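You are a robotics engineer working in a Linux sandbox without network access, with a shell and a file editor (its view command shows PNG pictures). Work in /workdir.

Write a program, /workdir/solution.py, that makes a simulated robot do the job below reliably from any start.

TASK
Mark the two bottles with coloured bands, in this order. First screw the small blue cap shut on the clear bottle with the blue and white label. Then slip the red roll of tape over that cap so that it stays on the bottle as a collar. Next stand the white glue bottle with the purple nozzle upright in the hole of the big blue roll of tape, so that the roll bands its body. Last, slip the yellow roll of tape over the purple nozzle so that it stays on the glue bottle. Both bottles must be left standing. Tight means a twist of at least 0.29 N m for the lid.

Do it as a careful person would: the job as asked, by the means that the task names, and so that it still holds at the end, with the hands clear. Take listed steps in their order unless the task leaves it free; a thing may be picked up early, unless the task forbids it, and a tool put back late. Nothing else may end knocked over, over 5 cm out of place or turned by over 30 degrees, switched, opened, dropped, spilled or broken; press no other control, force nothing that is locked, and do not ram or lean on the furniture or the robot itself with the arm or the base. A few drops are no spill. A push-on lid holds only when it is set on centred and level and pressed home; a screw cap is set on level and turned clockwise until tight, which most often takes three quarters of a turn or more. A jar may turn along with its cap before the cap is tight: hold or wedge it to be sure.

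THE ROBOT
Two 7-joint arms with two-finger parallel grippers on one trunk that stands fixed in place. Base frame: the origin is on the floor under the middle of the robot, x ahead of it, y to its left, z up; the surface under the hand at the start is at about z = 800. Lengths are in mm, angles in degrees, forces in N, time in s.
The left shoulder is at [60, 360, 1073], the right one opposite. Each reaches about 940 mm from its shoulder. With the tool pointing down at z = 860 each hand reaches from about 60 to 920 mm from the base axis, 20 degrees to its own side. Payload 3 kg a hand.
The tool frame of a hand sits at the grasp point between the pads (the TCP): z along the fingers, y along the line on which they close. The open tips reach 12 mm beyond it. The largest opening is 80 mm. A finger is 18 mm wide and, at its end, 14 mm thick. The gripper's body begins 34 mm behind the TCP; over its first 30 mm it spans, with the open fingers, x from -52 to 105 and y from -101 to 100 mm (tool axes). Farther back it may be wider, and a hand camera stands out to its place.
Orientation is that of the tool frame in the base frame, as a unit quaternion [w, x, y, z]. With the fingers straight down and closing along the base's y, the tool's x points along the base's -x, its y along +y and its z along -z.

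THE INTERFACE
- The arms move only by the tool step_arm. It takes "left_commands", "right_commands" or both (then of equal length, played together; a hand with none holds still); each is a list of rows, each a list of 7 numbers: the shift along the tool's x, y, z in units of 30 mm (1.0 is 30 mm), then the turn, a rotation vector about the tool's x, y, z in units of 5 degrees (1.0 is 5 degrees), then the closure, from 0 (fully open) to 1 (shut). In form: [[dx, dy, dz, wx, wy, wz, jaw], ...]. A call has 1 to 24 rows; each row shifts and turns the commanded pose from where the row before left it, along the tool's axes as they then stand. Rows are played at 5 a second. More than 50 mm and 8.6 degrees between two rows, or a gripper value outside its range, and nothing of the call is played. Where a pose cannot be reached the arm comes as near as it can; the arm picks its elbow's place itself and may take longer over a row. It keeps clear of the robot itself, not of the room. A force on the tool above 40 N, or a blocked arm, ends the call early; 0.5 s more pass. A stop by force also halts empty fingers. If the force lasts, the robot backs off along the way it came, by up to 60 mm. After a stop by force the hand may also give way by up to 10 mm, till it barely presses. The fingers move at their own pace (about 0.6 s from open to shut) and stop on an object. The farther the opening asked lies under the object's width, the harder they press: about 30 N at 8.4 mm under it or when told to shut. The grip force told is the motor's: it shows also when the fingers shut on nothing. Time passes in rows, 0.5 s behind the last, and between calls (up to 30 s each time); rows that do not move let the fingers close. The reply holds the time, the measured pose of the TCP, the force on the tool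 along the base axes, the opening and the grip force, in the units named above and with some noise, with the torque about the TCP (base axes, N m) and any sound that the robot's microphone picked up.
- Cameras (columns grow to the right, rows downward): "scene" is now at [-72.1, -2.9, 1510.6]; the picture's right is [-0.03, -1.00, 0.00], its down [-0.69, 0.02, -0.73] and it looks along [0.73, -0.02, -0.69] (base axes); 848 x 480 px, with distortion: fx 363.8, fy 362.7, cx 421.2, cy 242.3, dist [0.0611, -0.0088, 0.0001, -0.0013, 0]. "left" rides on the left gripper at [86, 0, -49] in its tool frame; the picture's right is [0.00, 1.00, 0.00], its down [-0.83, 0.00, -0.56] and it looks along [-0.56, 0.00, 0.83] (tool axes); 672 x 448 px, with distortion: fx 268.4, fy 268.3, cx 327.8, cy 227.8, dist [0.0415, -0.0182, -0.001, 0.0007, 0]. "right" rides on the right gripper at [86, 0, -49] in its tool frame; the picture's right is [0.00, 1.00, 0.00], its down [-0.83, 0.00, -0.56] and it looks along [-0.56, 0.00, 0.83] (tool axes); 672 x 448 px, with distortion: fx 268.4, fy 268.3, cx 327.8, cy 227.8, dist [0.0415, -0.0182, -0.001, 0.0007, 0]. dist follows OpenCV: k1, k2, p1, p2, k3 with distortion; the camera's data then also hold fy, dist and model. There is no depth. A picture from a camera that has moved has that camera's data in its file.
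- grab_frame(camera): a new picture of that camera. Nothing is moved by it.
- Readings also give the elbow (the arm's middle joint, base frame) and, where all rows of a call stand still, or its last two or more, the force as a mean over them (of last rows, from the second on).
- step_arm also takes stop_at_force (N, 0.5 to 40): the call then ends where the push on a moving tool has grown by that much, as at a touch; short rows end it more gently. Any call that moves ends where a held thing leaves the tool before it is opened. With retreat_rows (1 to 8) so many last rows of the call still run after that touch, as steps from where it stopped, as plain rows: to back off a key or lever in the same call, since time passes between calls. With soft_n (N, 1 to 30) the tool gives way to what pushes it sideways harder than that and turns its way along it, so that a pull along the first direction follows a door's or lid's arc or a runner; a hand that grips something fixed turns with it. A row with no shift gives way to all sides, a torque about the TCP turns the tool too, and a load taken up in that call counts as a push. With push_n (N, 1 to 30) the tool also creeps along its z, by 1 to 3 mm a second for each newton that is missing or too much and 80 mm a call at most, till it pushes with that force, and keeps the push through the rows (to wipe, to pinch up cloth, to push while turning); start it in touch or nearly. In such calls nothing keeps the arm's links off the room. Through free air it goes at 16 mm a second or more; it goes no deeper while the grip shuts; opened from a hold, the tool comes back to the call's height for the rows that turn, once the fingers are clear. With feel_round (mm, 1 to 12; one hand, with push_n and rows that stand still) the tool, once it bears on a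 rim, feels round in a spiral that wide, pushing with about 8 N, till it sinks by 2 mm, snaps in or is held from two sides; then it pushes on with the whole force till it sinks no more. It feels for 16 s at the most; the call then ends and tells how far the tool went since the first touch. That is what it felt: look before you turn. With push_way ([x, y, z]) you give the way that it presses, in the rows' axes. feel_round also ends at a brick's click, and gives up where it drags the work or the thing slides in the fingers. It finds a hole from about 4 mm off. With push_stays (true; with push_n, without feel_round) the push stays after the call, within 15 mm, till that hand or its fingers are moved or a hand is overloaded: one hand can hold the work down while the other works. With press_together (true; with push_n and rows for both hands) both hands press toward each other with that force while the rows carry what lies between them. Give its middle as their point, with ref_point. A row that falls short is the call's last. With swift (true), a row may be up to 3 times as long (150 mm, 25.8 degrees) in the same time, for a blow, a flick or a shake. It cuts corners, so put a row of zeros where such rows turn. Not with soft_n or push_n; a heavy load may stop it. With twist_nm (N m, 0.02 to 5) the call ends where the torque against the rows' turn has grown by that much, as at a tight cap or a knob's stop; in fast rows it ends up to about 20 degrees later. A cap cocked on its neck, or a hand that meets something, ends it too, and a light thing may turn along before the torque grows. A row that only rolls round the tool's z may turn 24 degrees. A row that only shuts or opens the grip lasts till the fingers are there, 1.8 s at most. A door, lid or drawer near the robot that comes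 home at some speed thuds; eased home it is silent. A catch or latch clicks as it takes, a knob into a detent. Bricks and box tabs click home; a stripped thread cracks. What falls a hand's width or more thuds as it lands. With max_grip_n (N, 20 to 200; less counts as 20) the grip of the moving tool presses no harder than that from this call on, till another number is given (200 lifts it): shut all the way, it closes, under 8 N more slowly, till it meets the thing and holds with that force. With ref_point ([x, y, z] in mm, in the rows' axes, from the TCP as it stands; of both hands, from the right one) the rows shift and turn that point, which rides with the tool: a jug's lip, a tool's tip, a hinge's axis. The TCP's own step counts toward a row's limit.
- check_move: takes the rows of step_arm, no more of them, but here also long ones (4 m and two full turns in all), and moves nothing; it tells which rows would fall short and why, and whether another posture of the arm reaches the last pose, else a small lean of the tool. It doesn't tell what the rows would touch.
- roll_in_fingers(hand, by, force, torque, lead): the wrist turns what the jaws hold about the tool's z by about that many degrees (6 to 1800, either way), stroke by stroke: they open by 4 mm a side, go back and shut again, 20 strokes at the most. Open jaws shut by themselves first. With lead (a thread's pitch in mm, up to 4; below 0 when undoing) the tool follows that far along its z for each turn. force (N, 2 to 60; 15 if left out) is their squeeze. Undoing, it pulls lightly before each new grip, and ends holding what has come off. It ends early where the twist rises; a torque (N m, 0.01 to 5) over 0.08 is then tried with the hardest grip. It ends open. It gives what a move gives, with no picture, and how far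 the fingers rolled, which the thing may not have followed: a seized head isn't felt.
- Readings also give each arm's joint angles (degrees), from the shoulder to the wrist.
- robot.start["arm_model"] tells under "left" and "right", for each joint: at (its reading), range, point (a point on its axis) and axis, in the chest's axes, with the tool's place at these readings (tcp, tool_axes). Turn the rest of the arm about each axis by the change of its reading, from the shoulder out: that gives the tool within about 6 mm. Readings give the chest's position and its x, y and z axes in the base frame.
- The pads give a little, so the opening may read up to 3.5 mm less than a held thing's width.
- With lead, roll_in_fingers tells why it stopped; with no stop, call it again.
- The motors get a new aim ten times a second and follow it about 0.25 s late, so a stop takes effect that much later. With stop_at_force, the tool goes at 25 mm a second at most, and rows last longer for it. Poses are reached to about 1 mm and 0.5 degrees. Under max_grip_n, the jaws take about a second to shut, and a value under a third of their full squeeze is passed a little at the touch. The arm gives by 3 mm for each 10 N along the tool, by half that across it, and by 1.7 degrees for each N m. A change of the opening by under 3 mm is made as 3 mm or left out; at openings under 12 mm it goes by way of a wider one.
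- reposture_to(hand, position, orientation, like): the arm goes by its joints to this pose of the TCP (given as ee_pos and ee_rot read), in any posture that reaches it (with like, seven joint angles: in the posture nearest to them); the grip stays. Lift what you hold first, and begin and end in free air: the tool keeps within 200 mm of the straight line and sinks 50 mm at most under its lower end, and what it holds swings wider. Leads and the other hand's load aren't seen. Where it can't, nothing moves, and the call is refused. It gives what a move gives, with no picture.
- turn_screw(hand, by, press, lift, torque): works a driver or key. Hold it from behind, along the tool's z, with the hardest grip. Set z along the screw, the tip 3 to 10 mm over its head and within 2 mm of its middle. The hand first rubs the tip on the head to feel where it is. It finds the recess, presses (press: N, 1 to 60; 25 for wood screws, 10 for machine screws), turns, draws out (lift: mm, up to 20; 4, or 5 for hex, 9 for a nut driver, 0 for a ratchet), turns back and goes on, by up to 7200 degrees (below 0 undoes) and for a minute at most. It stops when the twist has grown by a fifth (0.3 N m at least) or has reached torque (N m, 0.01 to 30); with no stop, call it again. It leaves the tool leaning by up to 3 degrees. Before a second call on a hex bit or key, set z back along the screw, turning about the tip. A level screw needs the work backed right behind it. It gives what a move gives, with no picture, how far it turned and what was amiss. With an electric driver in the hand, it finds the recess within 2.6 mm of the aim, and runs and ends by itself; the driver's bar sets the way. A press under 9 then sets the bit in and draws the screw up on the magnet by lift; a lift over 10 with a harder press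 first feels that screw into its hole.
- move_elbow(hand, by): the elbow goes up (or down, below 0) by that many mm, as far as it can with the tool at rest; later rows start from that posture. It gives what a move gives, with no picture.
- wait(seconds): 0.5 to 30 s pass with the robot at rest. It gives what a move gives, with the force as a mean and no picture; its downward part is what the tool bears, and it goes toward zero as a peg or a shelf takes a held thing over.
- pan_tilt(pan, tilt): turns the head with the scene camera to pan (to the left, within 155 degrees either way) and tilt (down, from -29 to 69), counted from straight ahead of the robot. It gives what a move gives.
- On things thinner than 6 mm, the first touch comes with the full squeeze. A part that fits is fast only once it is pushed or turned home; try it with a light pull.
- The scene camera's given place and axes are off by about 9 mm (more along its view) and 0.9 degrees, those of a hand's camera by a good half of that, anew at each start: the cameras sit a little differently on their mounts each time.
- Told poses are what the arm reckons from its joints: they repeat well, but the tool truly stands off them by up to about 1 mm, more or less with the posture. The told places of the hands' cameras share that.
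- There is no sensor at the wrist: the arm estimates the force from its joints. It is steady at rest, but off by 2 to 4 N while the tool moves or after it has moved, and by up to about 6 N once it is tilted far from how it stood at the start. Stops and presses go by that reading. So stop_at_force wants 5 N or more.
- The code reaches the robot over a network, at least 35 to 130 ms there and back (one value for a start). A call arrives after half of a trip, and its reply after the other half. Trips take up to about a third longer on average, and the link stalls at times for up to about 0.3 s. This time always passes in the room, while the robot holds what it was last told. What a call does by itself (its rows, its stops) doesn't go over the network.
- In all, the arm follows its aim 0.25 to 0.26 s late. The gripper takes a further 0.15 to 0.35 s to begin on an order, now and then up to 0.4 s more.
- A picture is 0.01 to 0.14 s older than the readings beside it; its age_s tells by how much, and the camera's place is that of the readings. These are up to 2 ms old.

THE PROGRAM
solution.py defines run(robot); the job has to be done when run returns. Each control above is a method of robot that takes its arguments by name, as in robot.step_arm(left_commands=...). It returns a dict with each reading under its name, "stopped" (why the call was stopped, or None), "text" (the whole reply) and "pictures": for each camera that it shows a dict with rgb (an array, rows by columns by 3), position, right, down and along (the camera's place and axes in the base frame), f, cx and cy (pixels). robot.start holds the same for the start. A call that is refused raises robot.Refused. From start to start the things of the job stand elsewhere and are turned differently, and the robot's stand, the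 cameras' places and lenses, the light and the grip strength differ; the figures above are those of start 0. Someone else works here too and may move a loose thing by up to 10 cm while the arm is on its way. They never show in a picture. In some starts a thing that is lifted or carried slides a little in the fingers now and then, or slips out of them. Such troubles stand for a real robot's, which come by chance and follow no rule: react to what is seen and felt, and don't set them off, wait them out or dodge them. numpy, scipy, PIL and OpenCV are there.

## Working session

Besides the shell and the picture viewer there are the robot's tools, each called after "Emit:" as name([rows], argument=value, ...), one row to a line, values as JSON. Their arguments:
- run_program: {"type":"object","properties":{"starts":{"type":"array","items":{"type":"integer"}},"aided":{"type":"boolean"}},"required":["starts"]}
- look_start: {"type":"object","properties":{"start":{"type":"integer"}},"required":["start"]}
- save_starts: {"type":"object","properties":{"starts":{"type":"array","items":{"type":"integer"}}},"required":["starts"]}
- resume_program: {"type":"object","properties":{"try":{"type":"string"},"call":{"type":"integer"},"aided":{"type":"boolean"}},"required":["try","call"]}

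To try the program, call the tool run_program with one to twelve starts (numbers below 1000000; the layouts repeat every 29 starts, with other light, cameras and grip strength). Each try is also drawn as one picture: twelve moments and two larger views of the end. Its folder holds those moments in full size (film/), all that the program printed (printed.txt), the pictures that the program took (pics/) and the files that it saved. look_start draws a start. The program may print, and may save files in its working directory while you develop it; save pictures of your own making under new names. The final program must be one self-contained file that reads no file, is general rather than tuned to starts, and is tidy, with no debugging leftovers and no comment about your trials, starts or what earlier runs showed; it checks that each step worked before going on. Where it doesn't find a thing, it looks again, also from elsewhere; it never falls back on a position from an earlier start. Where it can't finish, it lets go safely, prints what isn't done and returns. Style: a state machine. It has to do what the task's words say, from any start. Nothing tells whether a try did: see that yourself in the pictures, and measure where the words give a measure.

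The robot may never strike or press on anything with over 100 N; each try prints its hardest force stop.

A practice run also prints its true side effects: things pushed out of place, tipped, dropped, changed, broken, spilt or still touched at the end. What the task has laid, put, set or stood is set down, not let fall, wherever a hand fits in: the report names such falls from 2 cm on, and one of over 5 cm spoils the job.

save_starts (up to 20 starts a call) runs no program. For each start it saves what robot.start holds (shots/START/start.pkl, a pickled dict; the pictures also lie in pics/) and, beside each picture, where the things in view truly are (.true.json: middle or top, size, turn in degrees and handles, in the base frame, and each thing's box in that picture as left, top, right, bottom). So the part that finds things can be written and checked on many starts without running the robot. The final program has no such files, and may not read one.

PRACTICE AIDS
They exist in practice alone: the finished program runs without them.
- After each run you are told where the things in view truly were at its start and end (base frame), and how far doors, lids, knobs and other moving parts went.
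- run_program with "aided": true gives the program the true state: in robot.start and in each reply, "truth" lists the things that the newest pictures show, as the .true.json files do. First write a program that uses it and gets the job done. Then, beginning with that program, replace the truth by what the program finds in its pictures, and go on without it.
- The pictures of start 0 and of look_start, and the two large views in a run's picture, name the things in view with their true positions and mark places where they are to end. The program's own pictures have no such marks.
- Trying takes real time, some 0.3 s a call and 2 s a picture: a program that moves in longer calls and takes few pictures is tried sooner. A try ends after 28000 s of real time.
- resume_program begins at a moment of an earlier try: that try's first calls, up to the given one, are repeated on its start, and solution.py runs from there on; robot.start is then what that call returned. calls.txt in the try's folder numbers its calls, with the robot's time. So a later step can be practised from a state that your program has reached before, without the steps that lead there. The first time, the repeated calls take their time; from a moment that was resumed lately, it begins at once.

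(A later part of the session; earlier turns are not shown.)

Emit:
run_program(starts=[34,29,32,35,37,39,40,41,42,44,45,46], aided=true)

```text
start 34: the program ran to its end; ended at 595 s after 373 calls; force stops 0; side effects: none; picture: runs/024_start34/film.png
truly, at the start (base frame, mm): alcohol bottle middle [634.0, 96.0, 874.0], turned -16.0 degrees; insulating tape middle [651.0, 407.0, 809.0], turned -145.0 degrees; glue bottle middle [641.0, -233.0, 887.0], turned 98.0 degrees; masking tape middle [755.0, -58.0, 812.0], turned -73.0 degrees; insulating tape middle [749.0, -399.0, 809.0], turned 84.0 degrees; lid middle [670.0, 200.0, 808.0], turned -90.0 degrees
truly, at the end (base frame, mm): alcohol bottle middle [635.0, 94.0, 874.0], turned -27.0 degrees; insulating tape middle [635.0, 94.0, 930.0], turned -154.0 degrees; glue bottle middle [755.0, -57.0, 887.0], turned 98.0 degrees; masking tape middle [755.0, -58.0, 812.0], turned -73.0 degrees; insulating tape middle [755.0, -58.0, 930.0], turned 107.0 degrees; lid middle [635.0, 94.0, 943.0], turned -92.0 degrees; blue battery plug middle [885.0, -29.0, 804.0], turned 0.0 degrees; red lead of the blue battery middle [896.0, 24.0, 804.0]; black lead of the blue battery middle [906.0, 25.0, 803.0]; right tricopter motor middle [960.0, -229.0, 822.0], turned to -0.0 degrees (shut 0.0, open 360.0); flight battery middle [885.0, 100.0, 814.0], turned -90.0 degrees; thin bamboo skewer middle [999.0, -105.0, 809.0], turned 131.0 degrees; tricopter frame middle [1049.0, -355.0, 835.0], turned 180.0 degrees; white cable tie middle [1040.0, -178.0, 802.0], turned 130.0 degrees; front left propeller middle [1059.0, 7.0, 835.0], turned -90.0 degrees; front left motor middle [1059.0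, 7.0, 827.0], turned to -0.0 degrees (shut 0.0, open 360.0)
truly, parts that move: arming switch slides from 0 (shut) to 10 (open) mm: 0 at the start, 0 to 0 on the way, 0 at the end; beeper switch slides from 0 (shut) to 10 (open) mm: 0 at the start, 0 to 0 on the way, 0 at the end; pitch stick turns from -26 (shut) to 26 (open) degrees: 0 at the start, 0 to 0 on the way, 0 at the end; throttle stick turns from -26 (shut) to 26 (open) degrees: -26 at the start, -26 to -26 on the way, -26 at the end; radio power switch slides from 0 (shut) to 10 (open) mm: 0 at the start, 0 to 0 on the way, 0 at the end; flight camera turns from 0 (shut) to 50 (open) degrees: 17 at the start, 17 to 17 on the way, 17 at the end; tail tricopter motor turns from 0 (shut) to 360 (open) degrees: -0 at the start, -0 to -0 on the way, -0 at the end; right tricopter motor turns from 0 (shut) to 360 (open) degrees: -0 at the start, -0 to -0 on the way, -0 at the end
PLACE: the left hand did not arrive: stopped in row 7 (left hand): the held thing left the tool; the commanded pose is now the measured one
PLACE: the right hand did not arrive: stopped in row 5 (right hand): the held thing left the tool; the commanded pose is now the measured one
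PLACE: the right hand did not arrive: stopped in row 8 (right hand): the held thing left the tool; the commanded pose is now the measured one
END 3 594.7 373 {'red', 'cap', 'yellow', 'glue'} True

start 29: the program ran to its end; ended at 502 s after 299 calls; force stops 0; side effects: none; picture: runs/024_start29/film.png
truly, at the start (base frame, mm): alcohol bottle middle [766.0, 113.0, 874.0], turned 115.0 degrees; insulating tape middle [885.0, 394.0, 809.0], turned 172.0 degrees; glue bottle middle [755.0, -86.0, 887.0], turned 85.0 degrees; masking tape middle [885.0, 49.0, 812.0], turned 76.0 degrees; insulating tape middle [869.0, -379.0, 809.0], turned 125.0 degrees; lid middle [770.0, 200.0, 808.0], turned -90.0 degrees
truly, at the end (base frame, mm): alcohol bottle middle [764.0, 115.0, 874.0], turned 108.0 degrees; insulating tape middle [764.0, 115.0, 930.0], turned 141.0 degrees; glue bottle middle [885.0, 48.0, 887.0], turned 164.0 degrees; masking tape middle [885.0, 49.0, 812.0], turned 76.0 degrees; insulating tape middle [885.0, 48.0, 930.0], turned 122.0 degrees; lid middle [764.0, 115.0, 943.0], turned 12.0 degrees; blue battery plug middle [985.0, -28.0, 804.0], turned 0.0 degrees; red lead of the blue battery middle [996.0, 25.0, 804.0]; black lead of the blue battery middle [1006.0, 25.0, 803.0]; flight battery middle [985.0, 100.0, 814.0], turned -90.0 degrees; right tricopter motor middle [1060.0, -229.0, 822.0], turned to -0.0 degrees (shut 0.0, open 360.0)
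truly, parts that move: arming switch slides from 0 (shut) to 10 (open) mm: 0 at the start, 0 to 0 on the way, 0 at the end; beeper switch slides from 0 (shut) to 10 (open) mm: 0 at the start, 0 to 0 on the way, 0 at the end; throttle stick turns from -26 (shut) to 26 (open) degrees: -26 at the start, -26 to -26 on the way, -26 at the end; pitch stick turns from -26 (shut) to 26 (open) degrees: 0 at the start, 0 to 0 on the way, 0 at the end; radio power switch slides from 0 (shut) to 10 (open) mm: 0 at the start, 0 to 0 on the way, 0 at the end; tail tricopter motor turns from 0 (shut) to 360 (open) degrees: -0 at the start, -0 to -0 on the way, -0 at the end; right tricopter motor turns from 0 (shut) to 360 (open) degrees: -0 at the start, -0 to -0 on the way, -0 at the end; flight camera turns from 0 (shut) to 50 (open) degrees: 17 at the start, 17 to 17 on the way, 17 at the end
END 0 502.2 299 {'yellow', 'glue', 'red', 'cap'} True

start 32: the program ran to its end; ended at 1048 s after 622 calls; force stops 0; side effects: alcohol was pushed out of place; picture: runs/024_start32/film.png
truly, at the start (base frame, mm): alcohol bottle middle [799.0, 101.0, 874.0], turned -144.0 degrees; insulating tape middle [771.0, 198.0, 809.0], turned -161.0 degrees; glue bottle middle [688.0, -45.0, 887.0], turned 20.0 degrees; masking tape middle [829.0, -186.0, 812.0], turned -5.0 degrees; insulating tape middle [712.0, -440.0, 809.0], turned 69.0 degrees; lid middle [670.0, 150.0, 808.0], turned -90.0 degrees; arming switch middle [879.0, 270.0, 840.0], slid to 0.0 (shut 0.0, open 10.0); beeper switch middle [879.0, 360.0, 840.0], slid to 0.0 (shut 0.0, open 10.0); pitch stick middle [923.0, 267.0, 851.0], turned to 0.0 degrees (shut -26.0, open 26.0)
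truly, at the end (base frame, mm): alcohol bottle middle [677.0, 46.0, 875.0], turned -124.0 degrees; insulating tape middle [771.0, 198.0, 809.0], turned -161.0 degrees; glue bottle middle [688.0, -45.0, 887.0], turned 20.0 degrees; masking tape middle [829.0, -186.0, 812.0], turned -5.0 degrees; insulating tape middle [712.0, -440.0, 809.0], turned 69.0 degrees
truly, parts that move: arming switch slides from 0 (shut) to 10 (open) mm: 0 at the start, 0 to 0 on the way, 0 at the end; beeper switch slides from 0 (shut) to 10 (open) mm: 0 at the start, 0 to 0 on the way, 0 at the end; pitch stick turns from -26 (shut) to 26 (open) degrees: 0 at the start, 0 to 0 on the way, 0 at the end; throttle stick turns from -26 (shut) to 26 (open) degrees: -26 at the start, -26 to -26 on the way, -26 at the end; radio power switch slides from 0 (shut) to 10 (open) mm: 0 at the start, 0 to 0 on the way, 0 at the end; tail tricopter motor turns from 0 (shut) to 360 (open) degrees: -0 at the start, -0 to -0 on the way, -0 at the end; right tricopter motor turns from 0 (shut) to 360 (open) degrees: -0 at the start, -0 to -0 on the way, -0 at the end; left tricopter motor turns from 0 (shut) to 360 (open) degrees: -0 at the start, -0 to -0 on the way, -0 at the end
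PLACE: the left hand did not arrive: stopped in row 7 (left hand): the held thing left the tool; the commanded pose is now the measured one
FETCH: the clear bottle is not in sight
FETCH: the clear bottle is not in sight
FETCH: the clear bottle is not in sight
FETCH: the clear bottle is not in sight
FETCH: the clear bottle is not in sight
FETCH: the clear bottle is not in sight
FETCH: the clear bottle is not in sight
FETCH: the clear bottle is not in sight
FETCH: no headway is made
FETCH: the clear bottle is not in sight
Not done: putting the red roll in its place, putting the glue bottle in its place, putting the yellow roll in its place
END 11 1048.5 622 {'cap'} True

start 35: the program ran to its end; ended at 432 s after 266 calls; force stops 0; side effects: none; picture: runs/024_start35/film.png
truly, at the start (base frame, mm): alcohol bottle middle [655.0, 141.0, 874.0], turned 108.0 degrees; insulating tape middle [728.0, 332.0, 809.0], turned -109.0 degrees; glue bottle middle [701.0, -186.0, 887.0], turned -128.0 degrees; masking tape middle [770.0, -27.0, 812.0], turned -147.0 degrees; insulating tape middle [670.0, -301.0, 809.0], turned -148.0 degrees; lid middle [670.0, 250.0, 808.0], turned -90.0 degrees; arming switch middle [879.0, 370.0, 840.0], slid to 0.0 (shut 0.0, open 10.0); pitch stick middle [923.0, 367.0, 851.0], turned to 0.0 degrees (shut -26.0, open 26.0); flight battery middle [885.0, 150.0, 814.0], turned -90.0 degrees; beeper switch middle [879.0, 460.0, 840.0], slid to 0.0 (shut 0.0, open 10.0); radio power switch middle [927.0, 415.0, 840.0], slid to 0.0 (shut 0.0, open 10.0); throttle stick middle [914.0, 453.0, 849.0], turned to -26.0 degrees (shut -26.0, open 26.0)
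truly, at the end (base frame, mm): alcohol bottle middle [657.0, 136.0, 874.0], turned 92.0 degrees; insulating tape middle [657.0, 136.0, 930.0], turned -119.0 degrees; glue bottle middle [770.0, -29.0, 887.0], turned -125.0 degrees; masking tape middle [770.0, -27.0, 812.0], turned -147.0 degrees; insulating tape middle [770.0, -29.0, 930.0], turned -132.0 degrees; lid middle [657.0, 136.0, 943.0], turned -91.0 degrees; blue battery plug middle [885.0, 21.0, 804.0], turned 0.0 degrees; right tricopter motor middle [960.0, -179.0, 822.0], turned to -0.0 degrees (shut 0.0, open 360.0); red lead of the blue battery middle [896.0, 74.0, 804.0]; black lead of the blue battery middle [906.0, 75.0, 803.0]; thin bamboo skewer middle [999.0, -55.0, 809.0], turned 131.0 degrees; tricopter frame middle [1049.0, -305.0, 835.0], turned 180.0 degrees; printed servo horn middle [997.0, -256.0, 803.0], turned 180.0 degrees; flight battery middle [885.0, 150.0, 814.0], turned -90.0 degrees; tail tricopter motor middle [927.0, -433.0, 866.0], turned to -0.0 degrees (shut 0.0, open 360.0); white cable tie middle [1040.0, -128.0, 802.0], turned 130.0 degrees
truly, parts that move: arming switch slides from 0 (shut) to 10 (open) mm: 0 at the start, 0 to 0 on the way, 0 at the end; pitch stick turns from -26 (shut) to 26 (open) degrees: 0 at the start, 0 to 0 on the way, 0 at the end; beeper switch slides from 0 (shut) to 10 (open) mm: 0 at the start, 0 to 0 on the way, 0 at the end; radio power switch slides from 0 (shut) to 10 (open) mm: 0 at the start, 0 to 0 on the way, 0 at the end; throttle stick turns from -26 (shut) to 26 (open) degrees: -26 at the start, -26 to -26 on the way, -26 at the end; flight camera turns from 0 (shut) to 50 (open) degrees: 17 at the start, 17 to 17 on the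 way, 17 at the end; front left motor turns from 0 (shut) to 360 (open) degrees: -0 at the start, -0 to -0 on the way, -0 at the end; tail tricopter motor turns from 0 (shut) to 360 (open) degrees: -0 at the start, -0 to -0 on the way, -0 at the end
HOLD: the clear bottle is not before the fingers
END 1 431.5 266 {'red', 'yellow', 'glue', 'cap'} True

start 37: the program ran to its end; ended at 386 s after 231 calls; force stops 0; side effects: none; picture: runs/024_start37/film.png
truly, at the start (base frame, mm): alcohol bottle middle [735.0, 137.0, 874.0], turned -163.0 degrees; insulating tape middle [799.0, 437.0, 809.0], turned -26.0 degrees; glue bottle middle [854.0, -201.0, 887.0], turned -42.0 degrees; masking tape middle [861.0, 24.0, 812.0], turned 56.0 degrees; insulating tape middle [900.0, -478.0, 809.0], turned 144.0 degrees; lid middle [770.0, 200.0, 808.0], turned -90.0 degrees
truly, at the end (base frame, mm): alcohol bottle middle [735.0, 137.0, 874.0], turned -167.0 degrees; insulating tape middle [735.0, 137.0, 930.0], turned -41.0 degrees; glue bottle middle [861.0, 26.0, 887.0], turned -42.0 degrees; masking tape middle [861.0, 24.0, 812.0], turned 56.0 degrees; insulating tape middle [861.0, 26.0, 930.0], turned -170.0 degrees; lid middle [735.0, 137.0, 944.0], turned 1.0 degrees; blue battery plug middle [985.0, -29.0, 804.0], turned 0.0 degrees; red lead of the blue battery middle [996.0, 24.0, 804.0]; black lead of the blue battery middle [1006.0, 25.0, 803.0]; flight battery middle [985.0, 100.0, 814.0], turned -90.0 degrees; right tricopter motor middle [1060.0, -229.0, 822.0], turned to -0.0 degrees (shut 0.0, open 360.0)
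truly, parts that move: arming switch slides from 0 (shut) to 10 (open) mm: 0 at the start, 0 to 0 on the way, 0 at the end; beeper switch slides from 0 (shut) to 10 (open) mm: 0 at the start, 0 to 0 on the way, 0 at the end; throttle stick turns from -26 (shut) to 26 (open) degrees: -26 at the start, -26 to -26 on the way, -26 at the end; pitch stick turns from -26 (shut) to 26 (open) degrees: 0 at the start, 0 to 0 on the way, 0 at the end; radio power switch slides from 0 (shut) to 10 (open) mm: 0 at the start, 0 to 0 on the way, 0 at the end; tail tricopter motor turns from 0 (shut) to 360 (open) degrees: -0 at the start, -0 to -0 on the way, -0 at the end; right tricopter motor turns from 0 (shut) to 360 (open) degrees: -0 at the start, -0 to -0 on the way, -0 at the end; flight camera turns from 0 (shut) to 50 (open) degrees: 17 at the start, 17 to 17 on the way, 17 at the end
END 0 385.9 231 {'red', 'cap', 'glue', 'yellow'} True

start 39: the program ran to its end; ended at 382 s after 238 calls; force stops 0; side effects: none; picture: runs/024_start39/film.png
truly, at the start (base frame, mm): alcohol bottle middle [707.0, 78.0, 874.0], turned 118.0 degrees; insulating tape middle [675.0, 289.0, 809.0], turned 30.0 degrees; glue bottle middle [721.0, -248.0, 887.0], turned 91.0 degrees; masking tape middle [654.0, -62.0, 812.0], turned 68.0 degrees; insulating tape middle [610.0, -483.0, 809.0], turned -115.0 degrees; lid middle [670.0, 200.0, 808.0], turned -90.0 degrees
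truly, at the end (base frame, mm): alcohol bottle middle [706.0, 78.0, 874.0], turned 106.0 degrees; insulating tape middle [707.0, 78.0, 930.0], turned 16.0 degrees; glue bottle middle [655.0, -63.0, 887.0], turned 91.0 degrees; masking tape middle [654.0, -62.0, 812.0], turned 68.0 degrees; insulating tape middle [655.0, -63.0, 930.0], turned -42.0 degrees; lid middle [706.0, 78.0, 943.0], turned -117.0 degrees; blue battery plug middle [885.0, -28.0, 804.0], turned 0.0 degrees; red lead of the blue battery middle [896.0, 25.0, 804.0]; black lead of the blue battery middle [906.0, 25.0, 803.0]; right tricopter motor middle [960.0, -229.0, 822.0], turned to -0.0 degrees (shut 0.0, open 360.0); flight battery middle [885.0, 100.0, 814.0], turned -90.0 degrees; thin bamboo skewer middle [999.0, -104.0, 809.0], turned 131.0 degrees; tricopter frame middle [1049.0, -354.0, 835.0], turned -180.0 degrees; white cable tie middle [1040.0, -177.0, 802.0], turned 130.0 degrees; front left propeller middle [1059.0, 7.0, 835.0], turned -90.0 degrees; front left motor middle [1059.0, 7.0, 827.0], turned to -0.0 degrees (shut 0.0, open 360.0)
truly, parts that move: arming switch slides from 0 (shut) to 10 (open) mm: 0 at the start, 0 to 0 on the way, 0 at the end; beeper switch slides from 0 (shut) to 10 (open) mm: 0 at the start, 0 to 0 on the way, 0 at the end; pitch stick turns from -26 (shut) to 26 (open) degrees: 0 at the start, 0 to 0 on the way, 0 at the end; throttle stick turns from -26 (shut) to 26 (open) degrees: -26 at the start, -26 to -26 on the way, -26 at the end; radio power switch slides from 0 (shut) to 10 (open) mm: 0 at the start, 0 to 0 on the way, 0 at the end; flight camera turns from 0 (shut) to 50 (open) degrees: 17 at the start, 17 to 17 on the way, 17 at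 the end; tail tricopter motor turns from 0 (shut) to 360 (open) degrees: -0 at the start, -0 to -0 on the way, -0 at the end; right tricopter motor turns from 0 (shut) to 360 (open) degrees: -0 at the start, -0 to -0 on the way, -0 at the end
END 0 381.8 238 {'cap', 'glue', 'yellow', 'red'} True

start 40: the program ran to its end; ended at 524 s after 329 calls; force stops 0; side effects: none; picture: runs/024_start40/film.png
truly, at the start (base frame, mm): alcohol bottle middle [752.0, 47.0, 874.0], turned -1.0 degrees; insulating tape middle [666.0, 348.0, 809.0], turned -74.0 degrees; glue bottle middle [683.0, -257.0, 887.0], turned 102.0 degrees; masking tape middle [833.0, -244.0, 812.0], turned -44.0 degrees; insulating tape middle [675.0, -449.0, 809.0], turned -63.0 degrees; lid middle [720.0, 150.0, 808.0], turned -90.0 degrees
truly, at the end (base frame, mm): alcohol bottle middle [752.0, 45.0, 874.0], turned -4.0 degrees; insulating tape middle [752.0, 45.0, 930.0], turned -92.0 degrees; glue bottle middle [834.0, -245.0, 887.0], turned 102.0 degrees; masking tape middle [833.0, -244.0, 812.0], turned -44.0 degrees; insulating tape middle [834.0, -245.0, 930.0], turned 76.0 degrees; lid middle [752.0, 45.0, 943.0], turned -7.0 degrees; blue battery plug middle [935.0, -79.0, 804.0], turned 0.0 degrees; red lead of the blue battery middle [946.0, -26.0, 804.0]; black lead of the blue battery middle [956.0, -25.0, 803.0]; flight battery middle [935.0, 50.0, 814.0], turned -90.0 degrees; right tricopter motor middle [1010.0, -279.0, 822.0], turned to -0.0 degrees (shut 0.0, open 360.0); thin bamboo skewer middle [1049.0, -155.0, 809.0], turned 131.0 degrees
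truly, parts that move: beeper switch slides from 0 (shut) to 10 (open) mm: 0 at the start, 0 to 0 on the way, 0 at the end; arming switch slides from 0 (shut) to 10 (open) mm: 0 at the start, 0 to 0 on the way, 0 at the end; throttle stick turns from -26 (shut) to 26 (open) degrees: -26 at the start, -26 to -26 on the way, -26 at the end; pitch stick turns from -26 (shut) to 26 (open) degrees: 0 at the start, 0 to 0 on the way, 0 at the end; radio power switch slides from 0 (shut) to 10 (open) mm: 0 at the start, 0 to 0 on the way, 0 at the end; tail tricopter motor turns from 0 (shut) to 360 (open) degrees: -0 at the start, -0 to -0 on the way, -0 at the end; right tricopter motor turns from 0 (shut) to 360 (open) degrees: -0 at the start, -0 to -0 on the way, -0 at the end; left tricopter motor turns from 0 (shut) to 360 (open) degrees: -0 at the start, -0 to -0 on the way, -0 at the end
PLACE: the left hand did not arrive: stopped in row 9 (left hand): the held thing left the tool; the commanded pose is now the measured one
PLACE: the right hand did not arrive: stopped in row 5 (right hand): the held thing left the tool; the commanded pose is now the measured one
END 2 524.0 329 {'cap', 'red', 'glue', 'yellow'} True

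start 41: the program ran to its end; ended at 380 s after 223 calls; force stops 0; side effects: none; picture: runs/024_start41/film.png
truly, at the start (base frame, mm): alcohol bottle middle [668.0, 102.0, 874.0], turned -90.0 degrees; insulating tape middle [735.0, 566.0, 809.0], turned -83.0 degrees; glue bottle middle [817.0, -70.0, 887.0], turned 164.0 degrees; masking tape middle [696.0, -104.0, 812.0], turned -168.0 degrees; insulating tape middle [739.0, -244.0, 809.0], turned 30.0 degrees; lid middle [670.0, 250.0, 808.0], turned -90.0 degrees
truly, at the end (base frame, mm): alcohol bottle middle [667.0, 101.0, 874.0], turned -97.0 degrees; insulating tape middle [667.0, 101.0, 931.0], turned -113.0 degrees; glue bottle middle [697.0, -104.0, 887.0], turned 44.0 degrees; masking tape middle [696.0, -104.0, 812.0], turned -168.0 degrees; insulating tape middle [697.0, -105.0, 930.0], turned 30.0 degrees; lid middle [667.0, 101.0, 943.0], turned -7.0 degrees; blue battery plug middle [885.0, 21.0, 804.0], turned 0.0 degrees; right tricopter motor middle [960.0, -179.0, 822.0], turned to -0.0 degrees (shut 0.0, open 360.0); red lead of the blue battery middle [896.0, 74.0, 804.0]; black lead of the blue battery middle [906.0, 75.0, 803.0]; thin bamboo skewer middle [999.0, -55.0, 809.0], turned 131.0 degrees; tricopter frame middle [1049.0, -305.0, 835.0], turned 180.0 degrees; printed servo horn middle [997.0, -256.0, 803.0], turned 180.0 degrees; flight battery middle [885.0, 150.0, 814.0], turned -90.0 degrees; tail tricopter motor middle [927.0, -433.0, 866.0], turned to -0.0 degrees (shut 0.0, open 360.0); white cable tie middle [1040.0, -128.0, 802.0], turned 130.0 degrees
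truly, parts that move: arming switch slides from 0 (shut) to 10 (open) mm: 0 at the start, 0 to 0 on the way, 0 at the end; beeper switch slides from 0 (shut) to 10 (open) mm: 0 at the start, 0 to 0 on the way, 0 at the end; pitch stick turns from -26 (shut) to 26 (open) degrees: 0 at the start, 0 to 0 on the way, 0 at the end; throttle stick turns from -26 (shut) to 26 (open) degrees: -26 at the start, -26 to -26 on the way, -26 at the end; radio power switch slides from 0 (shut) to 10 (open) mm: 0 at the start, 0 to 0 on the way, 0 at the end; flight camera turns from 0 (shut) to 50 (open) degrees: 17 at the start, 17 to 17 on the way, 17 at the end; front left motor turns from 0 (shut) to 360 (open) degrees: -0 at the start, -0 to -0 on the way, -0 at the end; tail tricopter motor turns from 0 (shut) to 360 (open) degrees: -0 at the start, -0 to -0 on the way, -0 at the end
END 0 380.0 223 {'cap', 'yellow', 'red', 'glue'} True

start 42: the program ran to its end; ended at 700 s after 406 calls; force stops 0; side effects: none; picture: runs/024_start42/film.png
truly, at the start (base frame, mm): alcohol bottle middle [854.0, 64.0, 874.0], turned 99.0 degrees; insulating tape middle [829.0, 239.0, 809.0], turned 9.0 degrees; glue bottle middle [728.0, -268.0, 887.0], turned -146.0 degrees; masking tape middle [890.0, -62.0, 812.0], turned -173.0 degrees; insulating tape middle [727.0, -497.0, 809.0], turned 113.0 degrees; lid middle [770.0, 150.0, 808.0], turned -90.0 degrees
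truly, at the end (base frame, mm): alcohol bottle middle [853.0, 63.0, 874.0], turned 93.0 degrees; insulating tape middle [853.0, 63.0, 931.0], turned -7.0 degrees; glue bottle middle [891.0, -61.0, 887.0], turned -145.0 degrees; masking tape middle [890.0, -62.0, 812.0], turned -173.0 degrees; insulating tape middle [890.0, -61.0, 930.0], turned -97.0 degrees; lid middle [853.0, 63.0, 944.0], turned -18.0 degrees; red lead of the blue battery middle [996.0, -25.0, 804.0]; black lead of the blue battery middle [1006.0, -25.0, 803.0]; flight battery middle [985.0, 50.0, 814.0], turned -90.0 degrees; right tricopter motor middle [1060.0, -279.0, 822.0], turned to -0.0 degrees (shut 0.0, open 360.0)
truly, parts that move: beeper switch slides from 0 (shut) to 10 (open) mm: 0 at the start, 0 to 0 on the way, 0 at the end; arming switch slides from 0 (shut) to 10 (open) mm: 0 at the start, 0 to 0 on the way, 0 at the end; throttle stick turns from -26 (shut) to 26 (open) degrees: -26 at the start, -26 to -26 on the way, -26 at the end; pitch stick turns from -26 (shut) to 26 (open) degrees: 0 at the start, 0 to 0 on the way, 0 at the end; radio power switch slides from 0 (shut) to 10 (open) mm: 0 at the start, 0 to 0 on the way, 0 at the end; tail tricopter motor turns from 0 (shut) to 360 (open) degrees: -0 at the start, -0 to -0 on the way, -0 at the end; right tricopter motor turns from 0 (shut) to 360 (open) degrees: -0 at the start, -0 to -0 on the way, -0 at the end; flight camera turns from 0 (shut) to 50 (open) degrees: 17 at the start, 17 to 17 on the way, 17 at the end
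HOLD: the clear bottle is not before the fingers
HOLD: the clear bottle is not before the fingers
PLACE: the clear bottle is not in sight
END 3 700.0 406 {'red', 'cap', 'yellow', 'glue'} True

start 44: the program ran to its end; ended at 422 s after 264 calls; force stops 0; side effects: none; picture: runs/024_start44/film.png
truly, at the start (base frame, mm): alcohol bottle middle [791.0, 171.0, 874.0], turned -122.0 degrees; insulating tape middle [670.0, 382.0, 809.0], turned -30.0 degrees; glue bottle middle [850.0, -262.0, 887.0], turned 61.0 degrees; masking tape middle [797.0, 36.0, 812.0], turned 84.0 degrees; insulating tape middle [724.0, -342.0, 809.0], turned 146.0 degrees; lid middle [720.0, 250.0, 808.0], turned -90.0 degrees
truly, at the end (base frame, mm): alcohol bottle middle [791.0, 169.0, 874.0], turned -127.0 degrees; insulating tape middle [791.0, 169.0, 930.0], turned -104.0 degrees; glue bottle middle [799.0, 36.0, 887.0], turned 92.0 degrees; masking tape middle [797.0, 36.0, 812.0], turned 84.0 degrees; insulating tape middle [799.0, 36.0, 930.0], turned 145.0 degrees; lid middle [791.0, 169.0, 943.0], turned -20.0 degrees; blue battery plug middle [935.0, 21.0, 804.0], turned 0.0 degrees; right tricopter motor middle [1010.0, -179.0, 822.0], turned to -0.0 degrees (shut 0.0, open 360.0); red lead of the blue battery middle [946.0, 74.0, 804.0]; black lead of the blue battery middle [956.0, 75.0, 803.0]; thin bamboo skewer middle [1049.0, -55.0, 809.0], turned 131.0 degrees; flight battery middle [935.0, 150.0, 814.0], turned -90.0 degrees; tricopter frame middle [1099.0, -305.0, 835.0], turned 180.0 degrees; printed servo horn middle [1047.0, -256.0, 803.0], turned 180.0 degrees; tail tricopter motor middle [977.0, -433.0, 866.0], turned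 to -0.0 degrees (shut 0.0, open 360.0)
truly, parts that move: arming switch slides from 0 (shut) to 10 (open) mm: 0 at the start, 0 to 0 on the way, 0 at the end; pitch stick turns from -26 (shut) to 26 (open) degrees: 0 at the start, 0 to 0 on the way, 0 at the end; beeper switch slides from 0 (shut) to 10 (open) mm: 0 at the start, 0 to 0 on the way, 0 at the end; throttle stick turns from -26 (shut) to 26 (open) degrees: -26 at the start, -26 to -26 on the way, -26 at the end; radio power switch slides from 0 (shut) to 10 (open) mm: 0 at the start, 0 to 0 on the way, 0 at the end; tail tricopter motor turns from 0 (shut) to 360 (open) degrees: -0 at the start, -0 to -0 on the way, -0 at the end; right tricopter motor turns from 0 (shut) to 360 (open) degrees: -0 at the start, -0 to -0 on the way, -0 at the end; flight camera turns from 0 (shut) to 50 (open) degrees: 17 at the start, 17 to 17 on the way, 17 at the end
END 0 422.3 264 {'cap', 'red', 'yellow', 'glue'} True

start 45: the program ran to its end; ended at 429 s after 267 calls; force stops 0; side effects: none; picture: runs/024_start45/film.png
truly, at the start (base frame, mm): alcohol bottle middle [654.0, 61.0, 874.0], turned 59.0 degrees; insulating tape middle [611.0, 490.0, 809.0], turned -19.0 degrees; glue bottle middle [774.0, -246.0, 887.0], turned -86.0 degrees; masking tape middle [666.0, -123.0, 812.0], turned 169.0 degrees; insulating tape middle [679.0, -367.0, 809.0], turned -132.0 degrees; lid middle [670.0, 200.0, 808.0], turned -90.0 degrees
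truly, at the end (base frame, mm): alcohol bottle middle [656.0, 60.0, 874.0], turned 51.0 degrees; insulating tape middle [655.0, 60.0, 931.0], turned -52.0 degrees; glue bottle middle [668.0, -123.0, 887.0], turned -86.0 degrees; masking tape middle [666.0, -123.0, 812.0], turned 169.0 degrees; insulating tape middle [669.0, -122.0, 930.0], turned -105.0 degrees; lid middle [656.0, 60.0, 944.0], turned 14.0 degrees; blue battery plug middle [885.0, -28.0, 804.0], turned 0.0 degrees; red lead of the blue battery middle [896.0, 25.0, 804.0]; black lead of the blue battery middle [906.0, 25.0, 803.0]; right tricopter motor middle [960.0, -229.0, 822.0], turned to -0.0 degrees (shut 0.0, open 360.0); flight battery middle [885.0, 100.0, 814.0], turned -90.0 degrees; thin bamboo skewer middle [999.0, -104.0, 809.0], turned 131.0 degrees; tricopter frame middle [1049.0, -354.0, 835.0], turned -180.0 degrees; printed servo horn middle [997.0, -306.0, 803.0], turned 180.0 degrees; white cable tie middle [1040.0, -177.0, 802.0], turned 130.0 degrees; front left propeller middle [1059.0, 7.0, 835.0], turned -90.0 degrees
truly, parts that move: arming switch slides from 0 (shut) to 10 (open) mm: 0 at the start, 0 to 0 on the way, 0 at the end; beeper switch slides from 0 (shut) to 10 (open) mm: 0 at the start, 0 to 0 on the way, 0 at the end; pitch stick turns from -26 (shut) to 26 (open) degrees: 0 at the start, 0 to 0 on the way, 0 at the end; throttle stick turns from -26 (shut) to 26 (open) degrees: -26 at the start, -26 to -26 on the way, -26 at the end; radio power switch slides from 0 (shut) to 10 (open) mm: 0 at the start, 0 to 0 on the way, 0 at the end; flight camera turns from 0 (shut) to 50 (open) degrees: 17 at the start, 17 to 17 on the way, 17 at the end; tail tricopter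 motor turns from 0 (shut) to 360 (open) degrees: -0 at the start, -0 to -0 on the way, -0 at the end; right tricopter motor turns from 0 (shut) to 360 (open) degrees: -0 at the start, -0 to -0 on the way, -0 at the end
PLACE: the right hand did not arrive: stopped in row 12 (right hand): the held thing left the tool; the commanded pose is now the measured one
END 1 429.2 267 {'cap', 'glue', 'yellow', 'red'} True

start 46: the program ran to its end; ended at 480 s after 279 calls; force stops 0; side effects: none; picture: runs/024_start46/film.png
truly, at the start (base frame, mm): alcohol bottle middle [815.0, 48.0, 874.0], turned -89.0 degrees; insulating tape middle [752.0, 533.0, 809.0], turned 88.0 degrees; glue bottle middle [732.0, -101.0, 887.0], turned -173.0 degrees; masking tape middle [718.0, 117.0, 812.0], turned 91.0 degrees; insulating tape middle [630.0, -433.0, 809.0], turned 109.0 degrees; lid middle [670.0, 250.0, 808.0], turned -90.0 degrees
truly, at the end (base frame, mm): alcohol bottle middle [814.0, 49.0, 874.0], turned -90.0 degrees; insulating tape middle [814.0, 49.0, 931.0], turned -17.0 degrees; glue bottle middle [718.0, 118.0, 887.0], turned -173.0 degrees; masking tape middle [718.0, 117.0, 812.0], turned 91.0 degrees; insulating tape middle [719.0, 117.0, 930.0], turned 50.0 degrees; lid middle [814.0, 49.0, 944.0], turned -143.0 degrees; blue battery plug middle [885.0, 21.0, 804.0], turned 0.0 degrees; right tricopter motor middle [960.0, -179.0, 822.0], turned to -0.0 degrees (shut 0.0, open 360.0); red lead of the blue battery middle [896.0, 74.0, 804.0]; black lead of the blue battery middle [906.0, 75.0, 803.0]; thin bamboo skewer middle [999.0, -55.0, 809.0], turned 131.0 degrees; tricopter frame middle [1049.0, -305.0, 835.0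], turned 180.0 degrees; printed servo horn middle [997.0, -256.0, 803.0], turned 180.0 degrees; flight battery middle [885.0, 150.0, 814.0], turned -90.0 degrees; tail tricopter motor middle [927.0, -433.0, 866.0], turned to -0.0 degrees (shut 0.0, open 360.0); white cable tie middle [1040.0, -128.0, 802.0], turned 130.0 degrees
truly, parts that move: arming switch slides from 0 (shut) to 10 (open) mm: 0 at the start, 0 to 0 on the way, 0 at the end; beeper switch slides from 0 (shut) to 10 (open) mm: 0 at the start, 0 to 0 on the way, 0 at the end; pitch stick turns from -26 (shut) to 26 (open) degrees: 0 at the start, 0 to 0 on the way, 0 at the end; throttle stick turns from -26 (shut) to 26 (open) degrees: -26 at the start, -26 to -26 on the way, -26 at the end; radio power switch slides from 0 (shut) to 10 (open) mm: 0 at the start, 0 to 0 on the way, 0 at the end; flight camera turns from 0 (shut) to 50 (open) degrees: 17 at the start, 17 to 17 on the way, 17 at the end; front left motor turns from 0 (shut) to 360 (open) degrees: -0 at the start, -0 to -0 on the way, -0 at the end; tail tricopter motor turns from 0 (shut) to 360 (open) degrees: -0 at the start, -0 to -0 on the way, -0 at the end
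END 0 479.5 279 {'glue', 'red', 'yellow', 'cap'} True
```

```bash
cd /workdir; python3 dev/sum.py 024
```

```text
== 024_start29
   #54 OFF [-0.7  0.4 -4.5] [-0.1 -0.1 -0.1] [18.9 41.2  0.5 68.8 -0.4 70.  79.5]
   #168 find red off 61.9 worth 0.99 err [ 0.6 -0.3]
   #170 find red off 61.4 worth 1.00 err [ 1.2 -0.9]
    #236 HELD yellow true-believed [ 0.1 -0.5 -11.3] tilt 0 w 58.9
   c2:0.3 b2:0.0 b2:0.2 r2:0.0 g2:0.6 y2:11.8 y3:-0.4 twist 0.05@30 0.19@331 0.42@273 0.69@264 ['44.6'] END 0 502.2 299 {'yell
== 024_start32
    #47 HELD cap true-believed [ 0.2 0.1 -2.2] tilt 1 w 26.6
    #48 held cap seen-guess [ 0.2 -0.2 -3. ] tilt 0.6 grip 26.5 w 26.6 #48 SLID, lean now 14.6
   #58 OFF [-0.5  0.6 -5.4] [-0.3  0.3  0.1] [ 11.9  40.4   8.9  74.3   0.5  52.7 -27.3]
    #161 HELD bottle true-believed [-21.5 -13. -14.9] tilt 27 w 0.0
   PLACE: the left h  row 7 (left h): the held |  #161 HELD bottle true-believed [-21.5 -13. -14.9] tilt 27 w 0.0  #161 stop at [701.2, 64.7, 964.2] 
    #162 HELD bottle true-believed [-24.2 -18.7 -14.9] tilt 27 w 0.0
   FETCH: the clear bottle is not in sight | 
   FETCH: the clear bottle is not in sight | 
   FETCH: the clear bottle is not in sight | 
   FETCH: the clear bottle is not in sight | 
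   FETCH: the clear bottle is not in sight | 
   FETCH: the clear bottle is not in sight | 
   FETCH: the clear bottle is not in sight | 
   FETCH: the clear bottle is not in sight | 
   FETCH: no headway is made | 
   FETCH: the clear bottle is not in sight | 
   c2:-0.6 b2:0.1 twist 0.05@284 -0.0@224 -0.0@165 0.34@140 0.49@140 ['26.8'] END 11 1048.5 622 {'ca
== 024_start34
    #50 held cap seen-guess [ 1.3 -0.4 -1.8] tilt 2.0 grip 34.0 w 26.5 #50 SLID, lean now 0.8
   #60 OFF [-0.6 -0.  -4.6] [-0.1  0.2  0. ] [  8.4  18.9  17.9 105.6  -6.9  56.  -15.9]
   PLACE: the left h  row 7 (left h): the held |  #135 HELD red true-believed [ 3.8 13.2 -125.2] tilt 0 w 0.0  #135 stop at [651.2, 405.4, 940.8] 
   PLACE: the right h  row 5 (right h): the he |  #234 HELD yellow true-believed [ -1.2 4.5 -88.4] tilt 0 w 11.1  #234 stop at [748.6, -399.3, 904.2] 
   PLACE: the right h  row 8 (right h): the he |  #282 HELD yellow true-believed [ -0.9 0. -162.2] tilt 0 w 43.0  #282 stop at [750.0, -395.8, 977.7] 
   c2:-0.1 r2:0.1 g2:0.2 y3:-0.5 twist 0.02@58 -0.0@358 0.53@301 0.70@295 ['34.3'] END 3 594.7 373 {'red'
== 024_start35
   #55 OFF [-0.7  0.8 -4.5] [ 0.1 -0.   0.3] [  9.5  28.3  15.4  89.  -12.9  78.4 -16.9]
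   #62 find bottle off 147.9 worth 0.60 err [ 104.3 -104.4]
   HOLD: the clear bottle is not before the fingers | 
    #202 HELD glue true-believed [-0.1 0.2 -6.1] tilt 0 w 28.6
   c2:0.1 r2:-0.8 g2:6.6 y3:-0.1 twist 0.01@308 0.08@248 0.35@189 0.50@177 ['29.2'] END 1 431.5 266 {'red'
== 024_start37
   c2:-0.2 r2:-0.2 g2:0.3 y3:-0.6 twist 0.01@1 0.00@302 0.13@242 0.23@183 0.60@168 ['25.8'] END 0 385.9 231 {'red'
== 024_start39
   #58 OFF [-1.2  0.2 -4.4] [-0.2  0.2 -0.1] [  9.3  33.2  18.5  84.2 -11.4  64.8 -15. ]
   #179 find yellow off 63.5 worth 1.00 err [ 0.2 -0.2]
   #181 find yellow off 63.1 worth 1.00 err [-0.2 -0.5]
   c3:0.0 r2:-0.8 g2:0.3 y3:-0.2 twist -0.0@268 -0.1@209 0.29@150 0.51@137 ['26.0'] END 0 381.8 238 {'cap'
== 024_start40
    #45 HELD cap true-believed [-1.1 1.2 -3.5] tilt 1 w 26.4
    #46 held cap seen-guess [ 0. -0.1 -3.6] tilt 1.0 grip 29.9 w 26.4 #46 SLID, lean now 14.7
   #59 OFF [ 0.4  1.1 -3.9] [ 0.2 -0.1  0. ] [ 15.5  35.3  10.1  83.   -0.3  48.4 -21.9]
   PLACE: the left h  row 9 (left h): the held |  #136 HELD red true-believed [ 3.9 20.7 -169.9] tilt 0 w 0.0  #136 stop at [665.7, 347.5, 986.0] 
   PLACE: the right h  row 5 (right h): the he |  #237 HELD yellow true-believed [ -6.8 9.3 -97.9] tilt 0 w 0.0  #237 stop at [673.6, -448.5, 913.8] 
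   c2:9.8 c2:0.0 r2:-0.2 g2:0.0 y3:0.1 twist -0.0@121 0.08@61 0.33@7 0.70@357 ['29.4'] END 2 524.0 329 {'cap'
== 024_start41
   #56 OFF [-0.6  1.3 -4.1] [ 0.2  0.1 -0.2] [ 11.4  23.8  13.2  97.8  -5.9  59.  -33.2]
   c2:-0.0 r2:1.0 g2:0.6 y3:-0.4 twist -0.0@217 0.09@157 0.49@99 0.68@90 ['32.9'] END 0 380.0 223 {'cap'
== 024_start42
   #56 OFF [ 0.   0.6 -5.9] [ 0.1 -0.   0. ] [   9.7   49.9   18.8   65.4  -36.5   42.  -139.
   #84 find bottle off 152.8 worth 0.76 err [  59.3 -139.9]
   HOLD: the clear bottle is not before the fingers | 
   #123 find bottle off 142.0 worth 0.76 err [  -1.  -141.6]
   HOLD: the clear bottle is not before the fingers | 
   PLACE: the clear bottle is not in sight |  #256 HELD red true-believed [ 0.3 -0.7 -0. ] tilt 0 w 60.9
   c2:0.1 b2:0.1 b2:-0.1 r2:0.2 r2:0.1 g2:0.0 y3:-0.1 twist 0.05@67 0.07@7 0.04@307 0.51@253 0.53@249 ['35.4'] END 3 700.0 406 {'red'
== 024_start44
   c2:-0.3 b2:-0.0 b2:0.3 r2:-0.1 g2:-0.1 y3:-0.1 twist -0.0@232 0.08@172 0.47@114 0.68@107 ['35.8'] END 0 422.3 264 {'cap'
== 024_start45
   #54 OFF [-0.7  0.6 -4.3] [-0.1 -0.1  0.1] [ 18.2  24.5  10.   96.6  -4.9  59.1 -30.3]
   PLACE: the right h  row 12 (right h): the h |  #177 HELD yellow true-believed [ 13.7 -23. -213.3] tilt 0 w 44.1  #177 stop at [679.2, -333.0, 1028.8] 
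   c2:-0.1 r2:0.3 g2:0.1 y3:0.1 twist -0.0@84 -0.0@24 0.37@327 0.48@323 ['30.4'] END 1 429.2 267 {'cap'
== 024_start46
   c3:-0.1 b2:0.1 b2:-0.1 r2:0.1 g2:-0.1 y3:-0.2 twist 0.02@129 0.03@70 0.04@10 0.46@313 0.46@307 ['31.9'] END 0 479.5 279 {'glue
```

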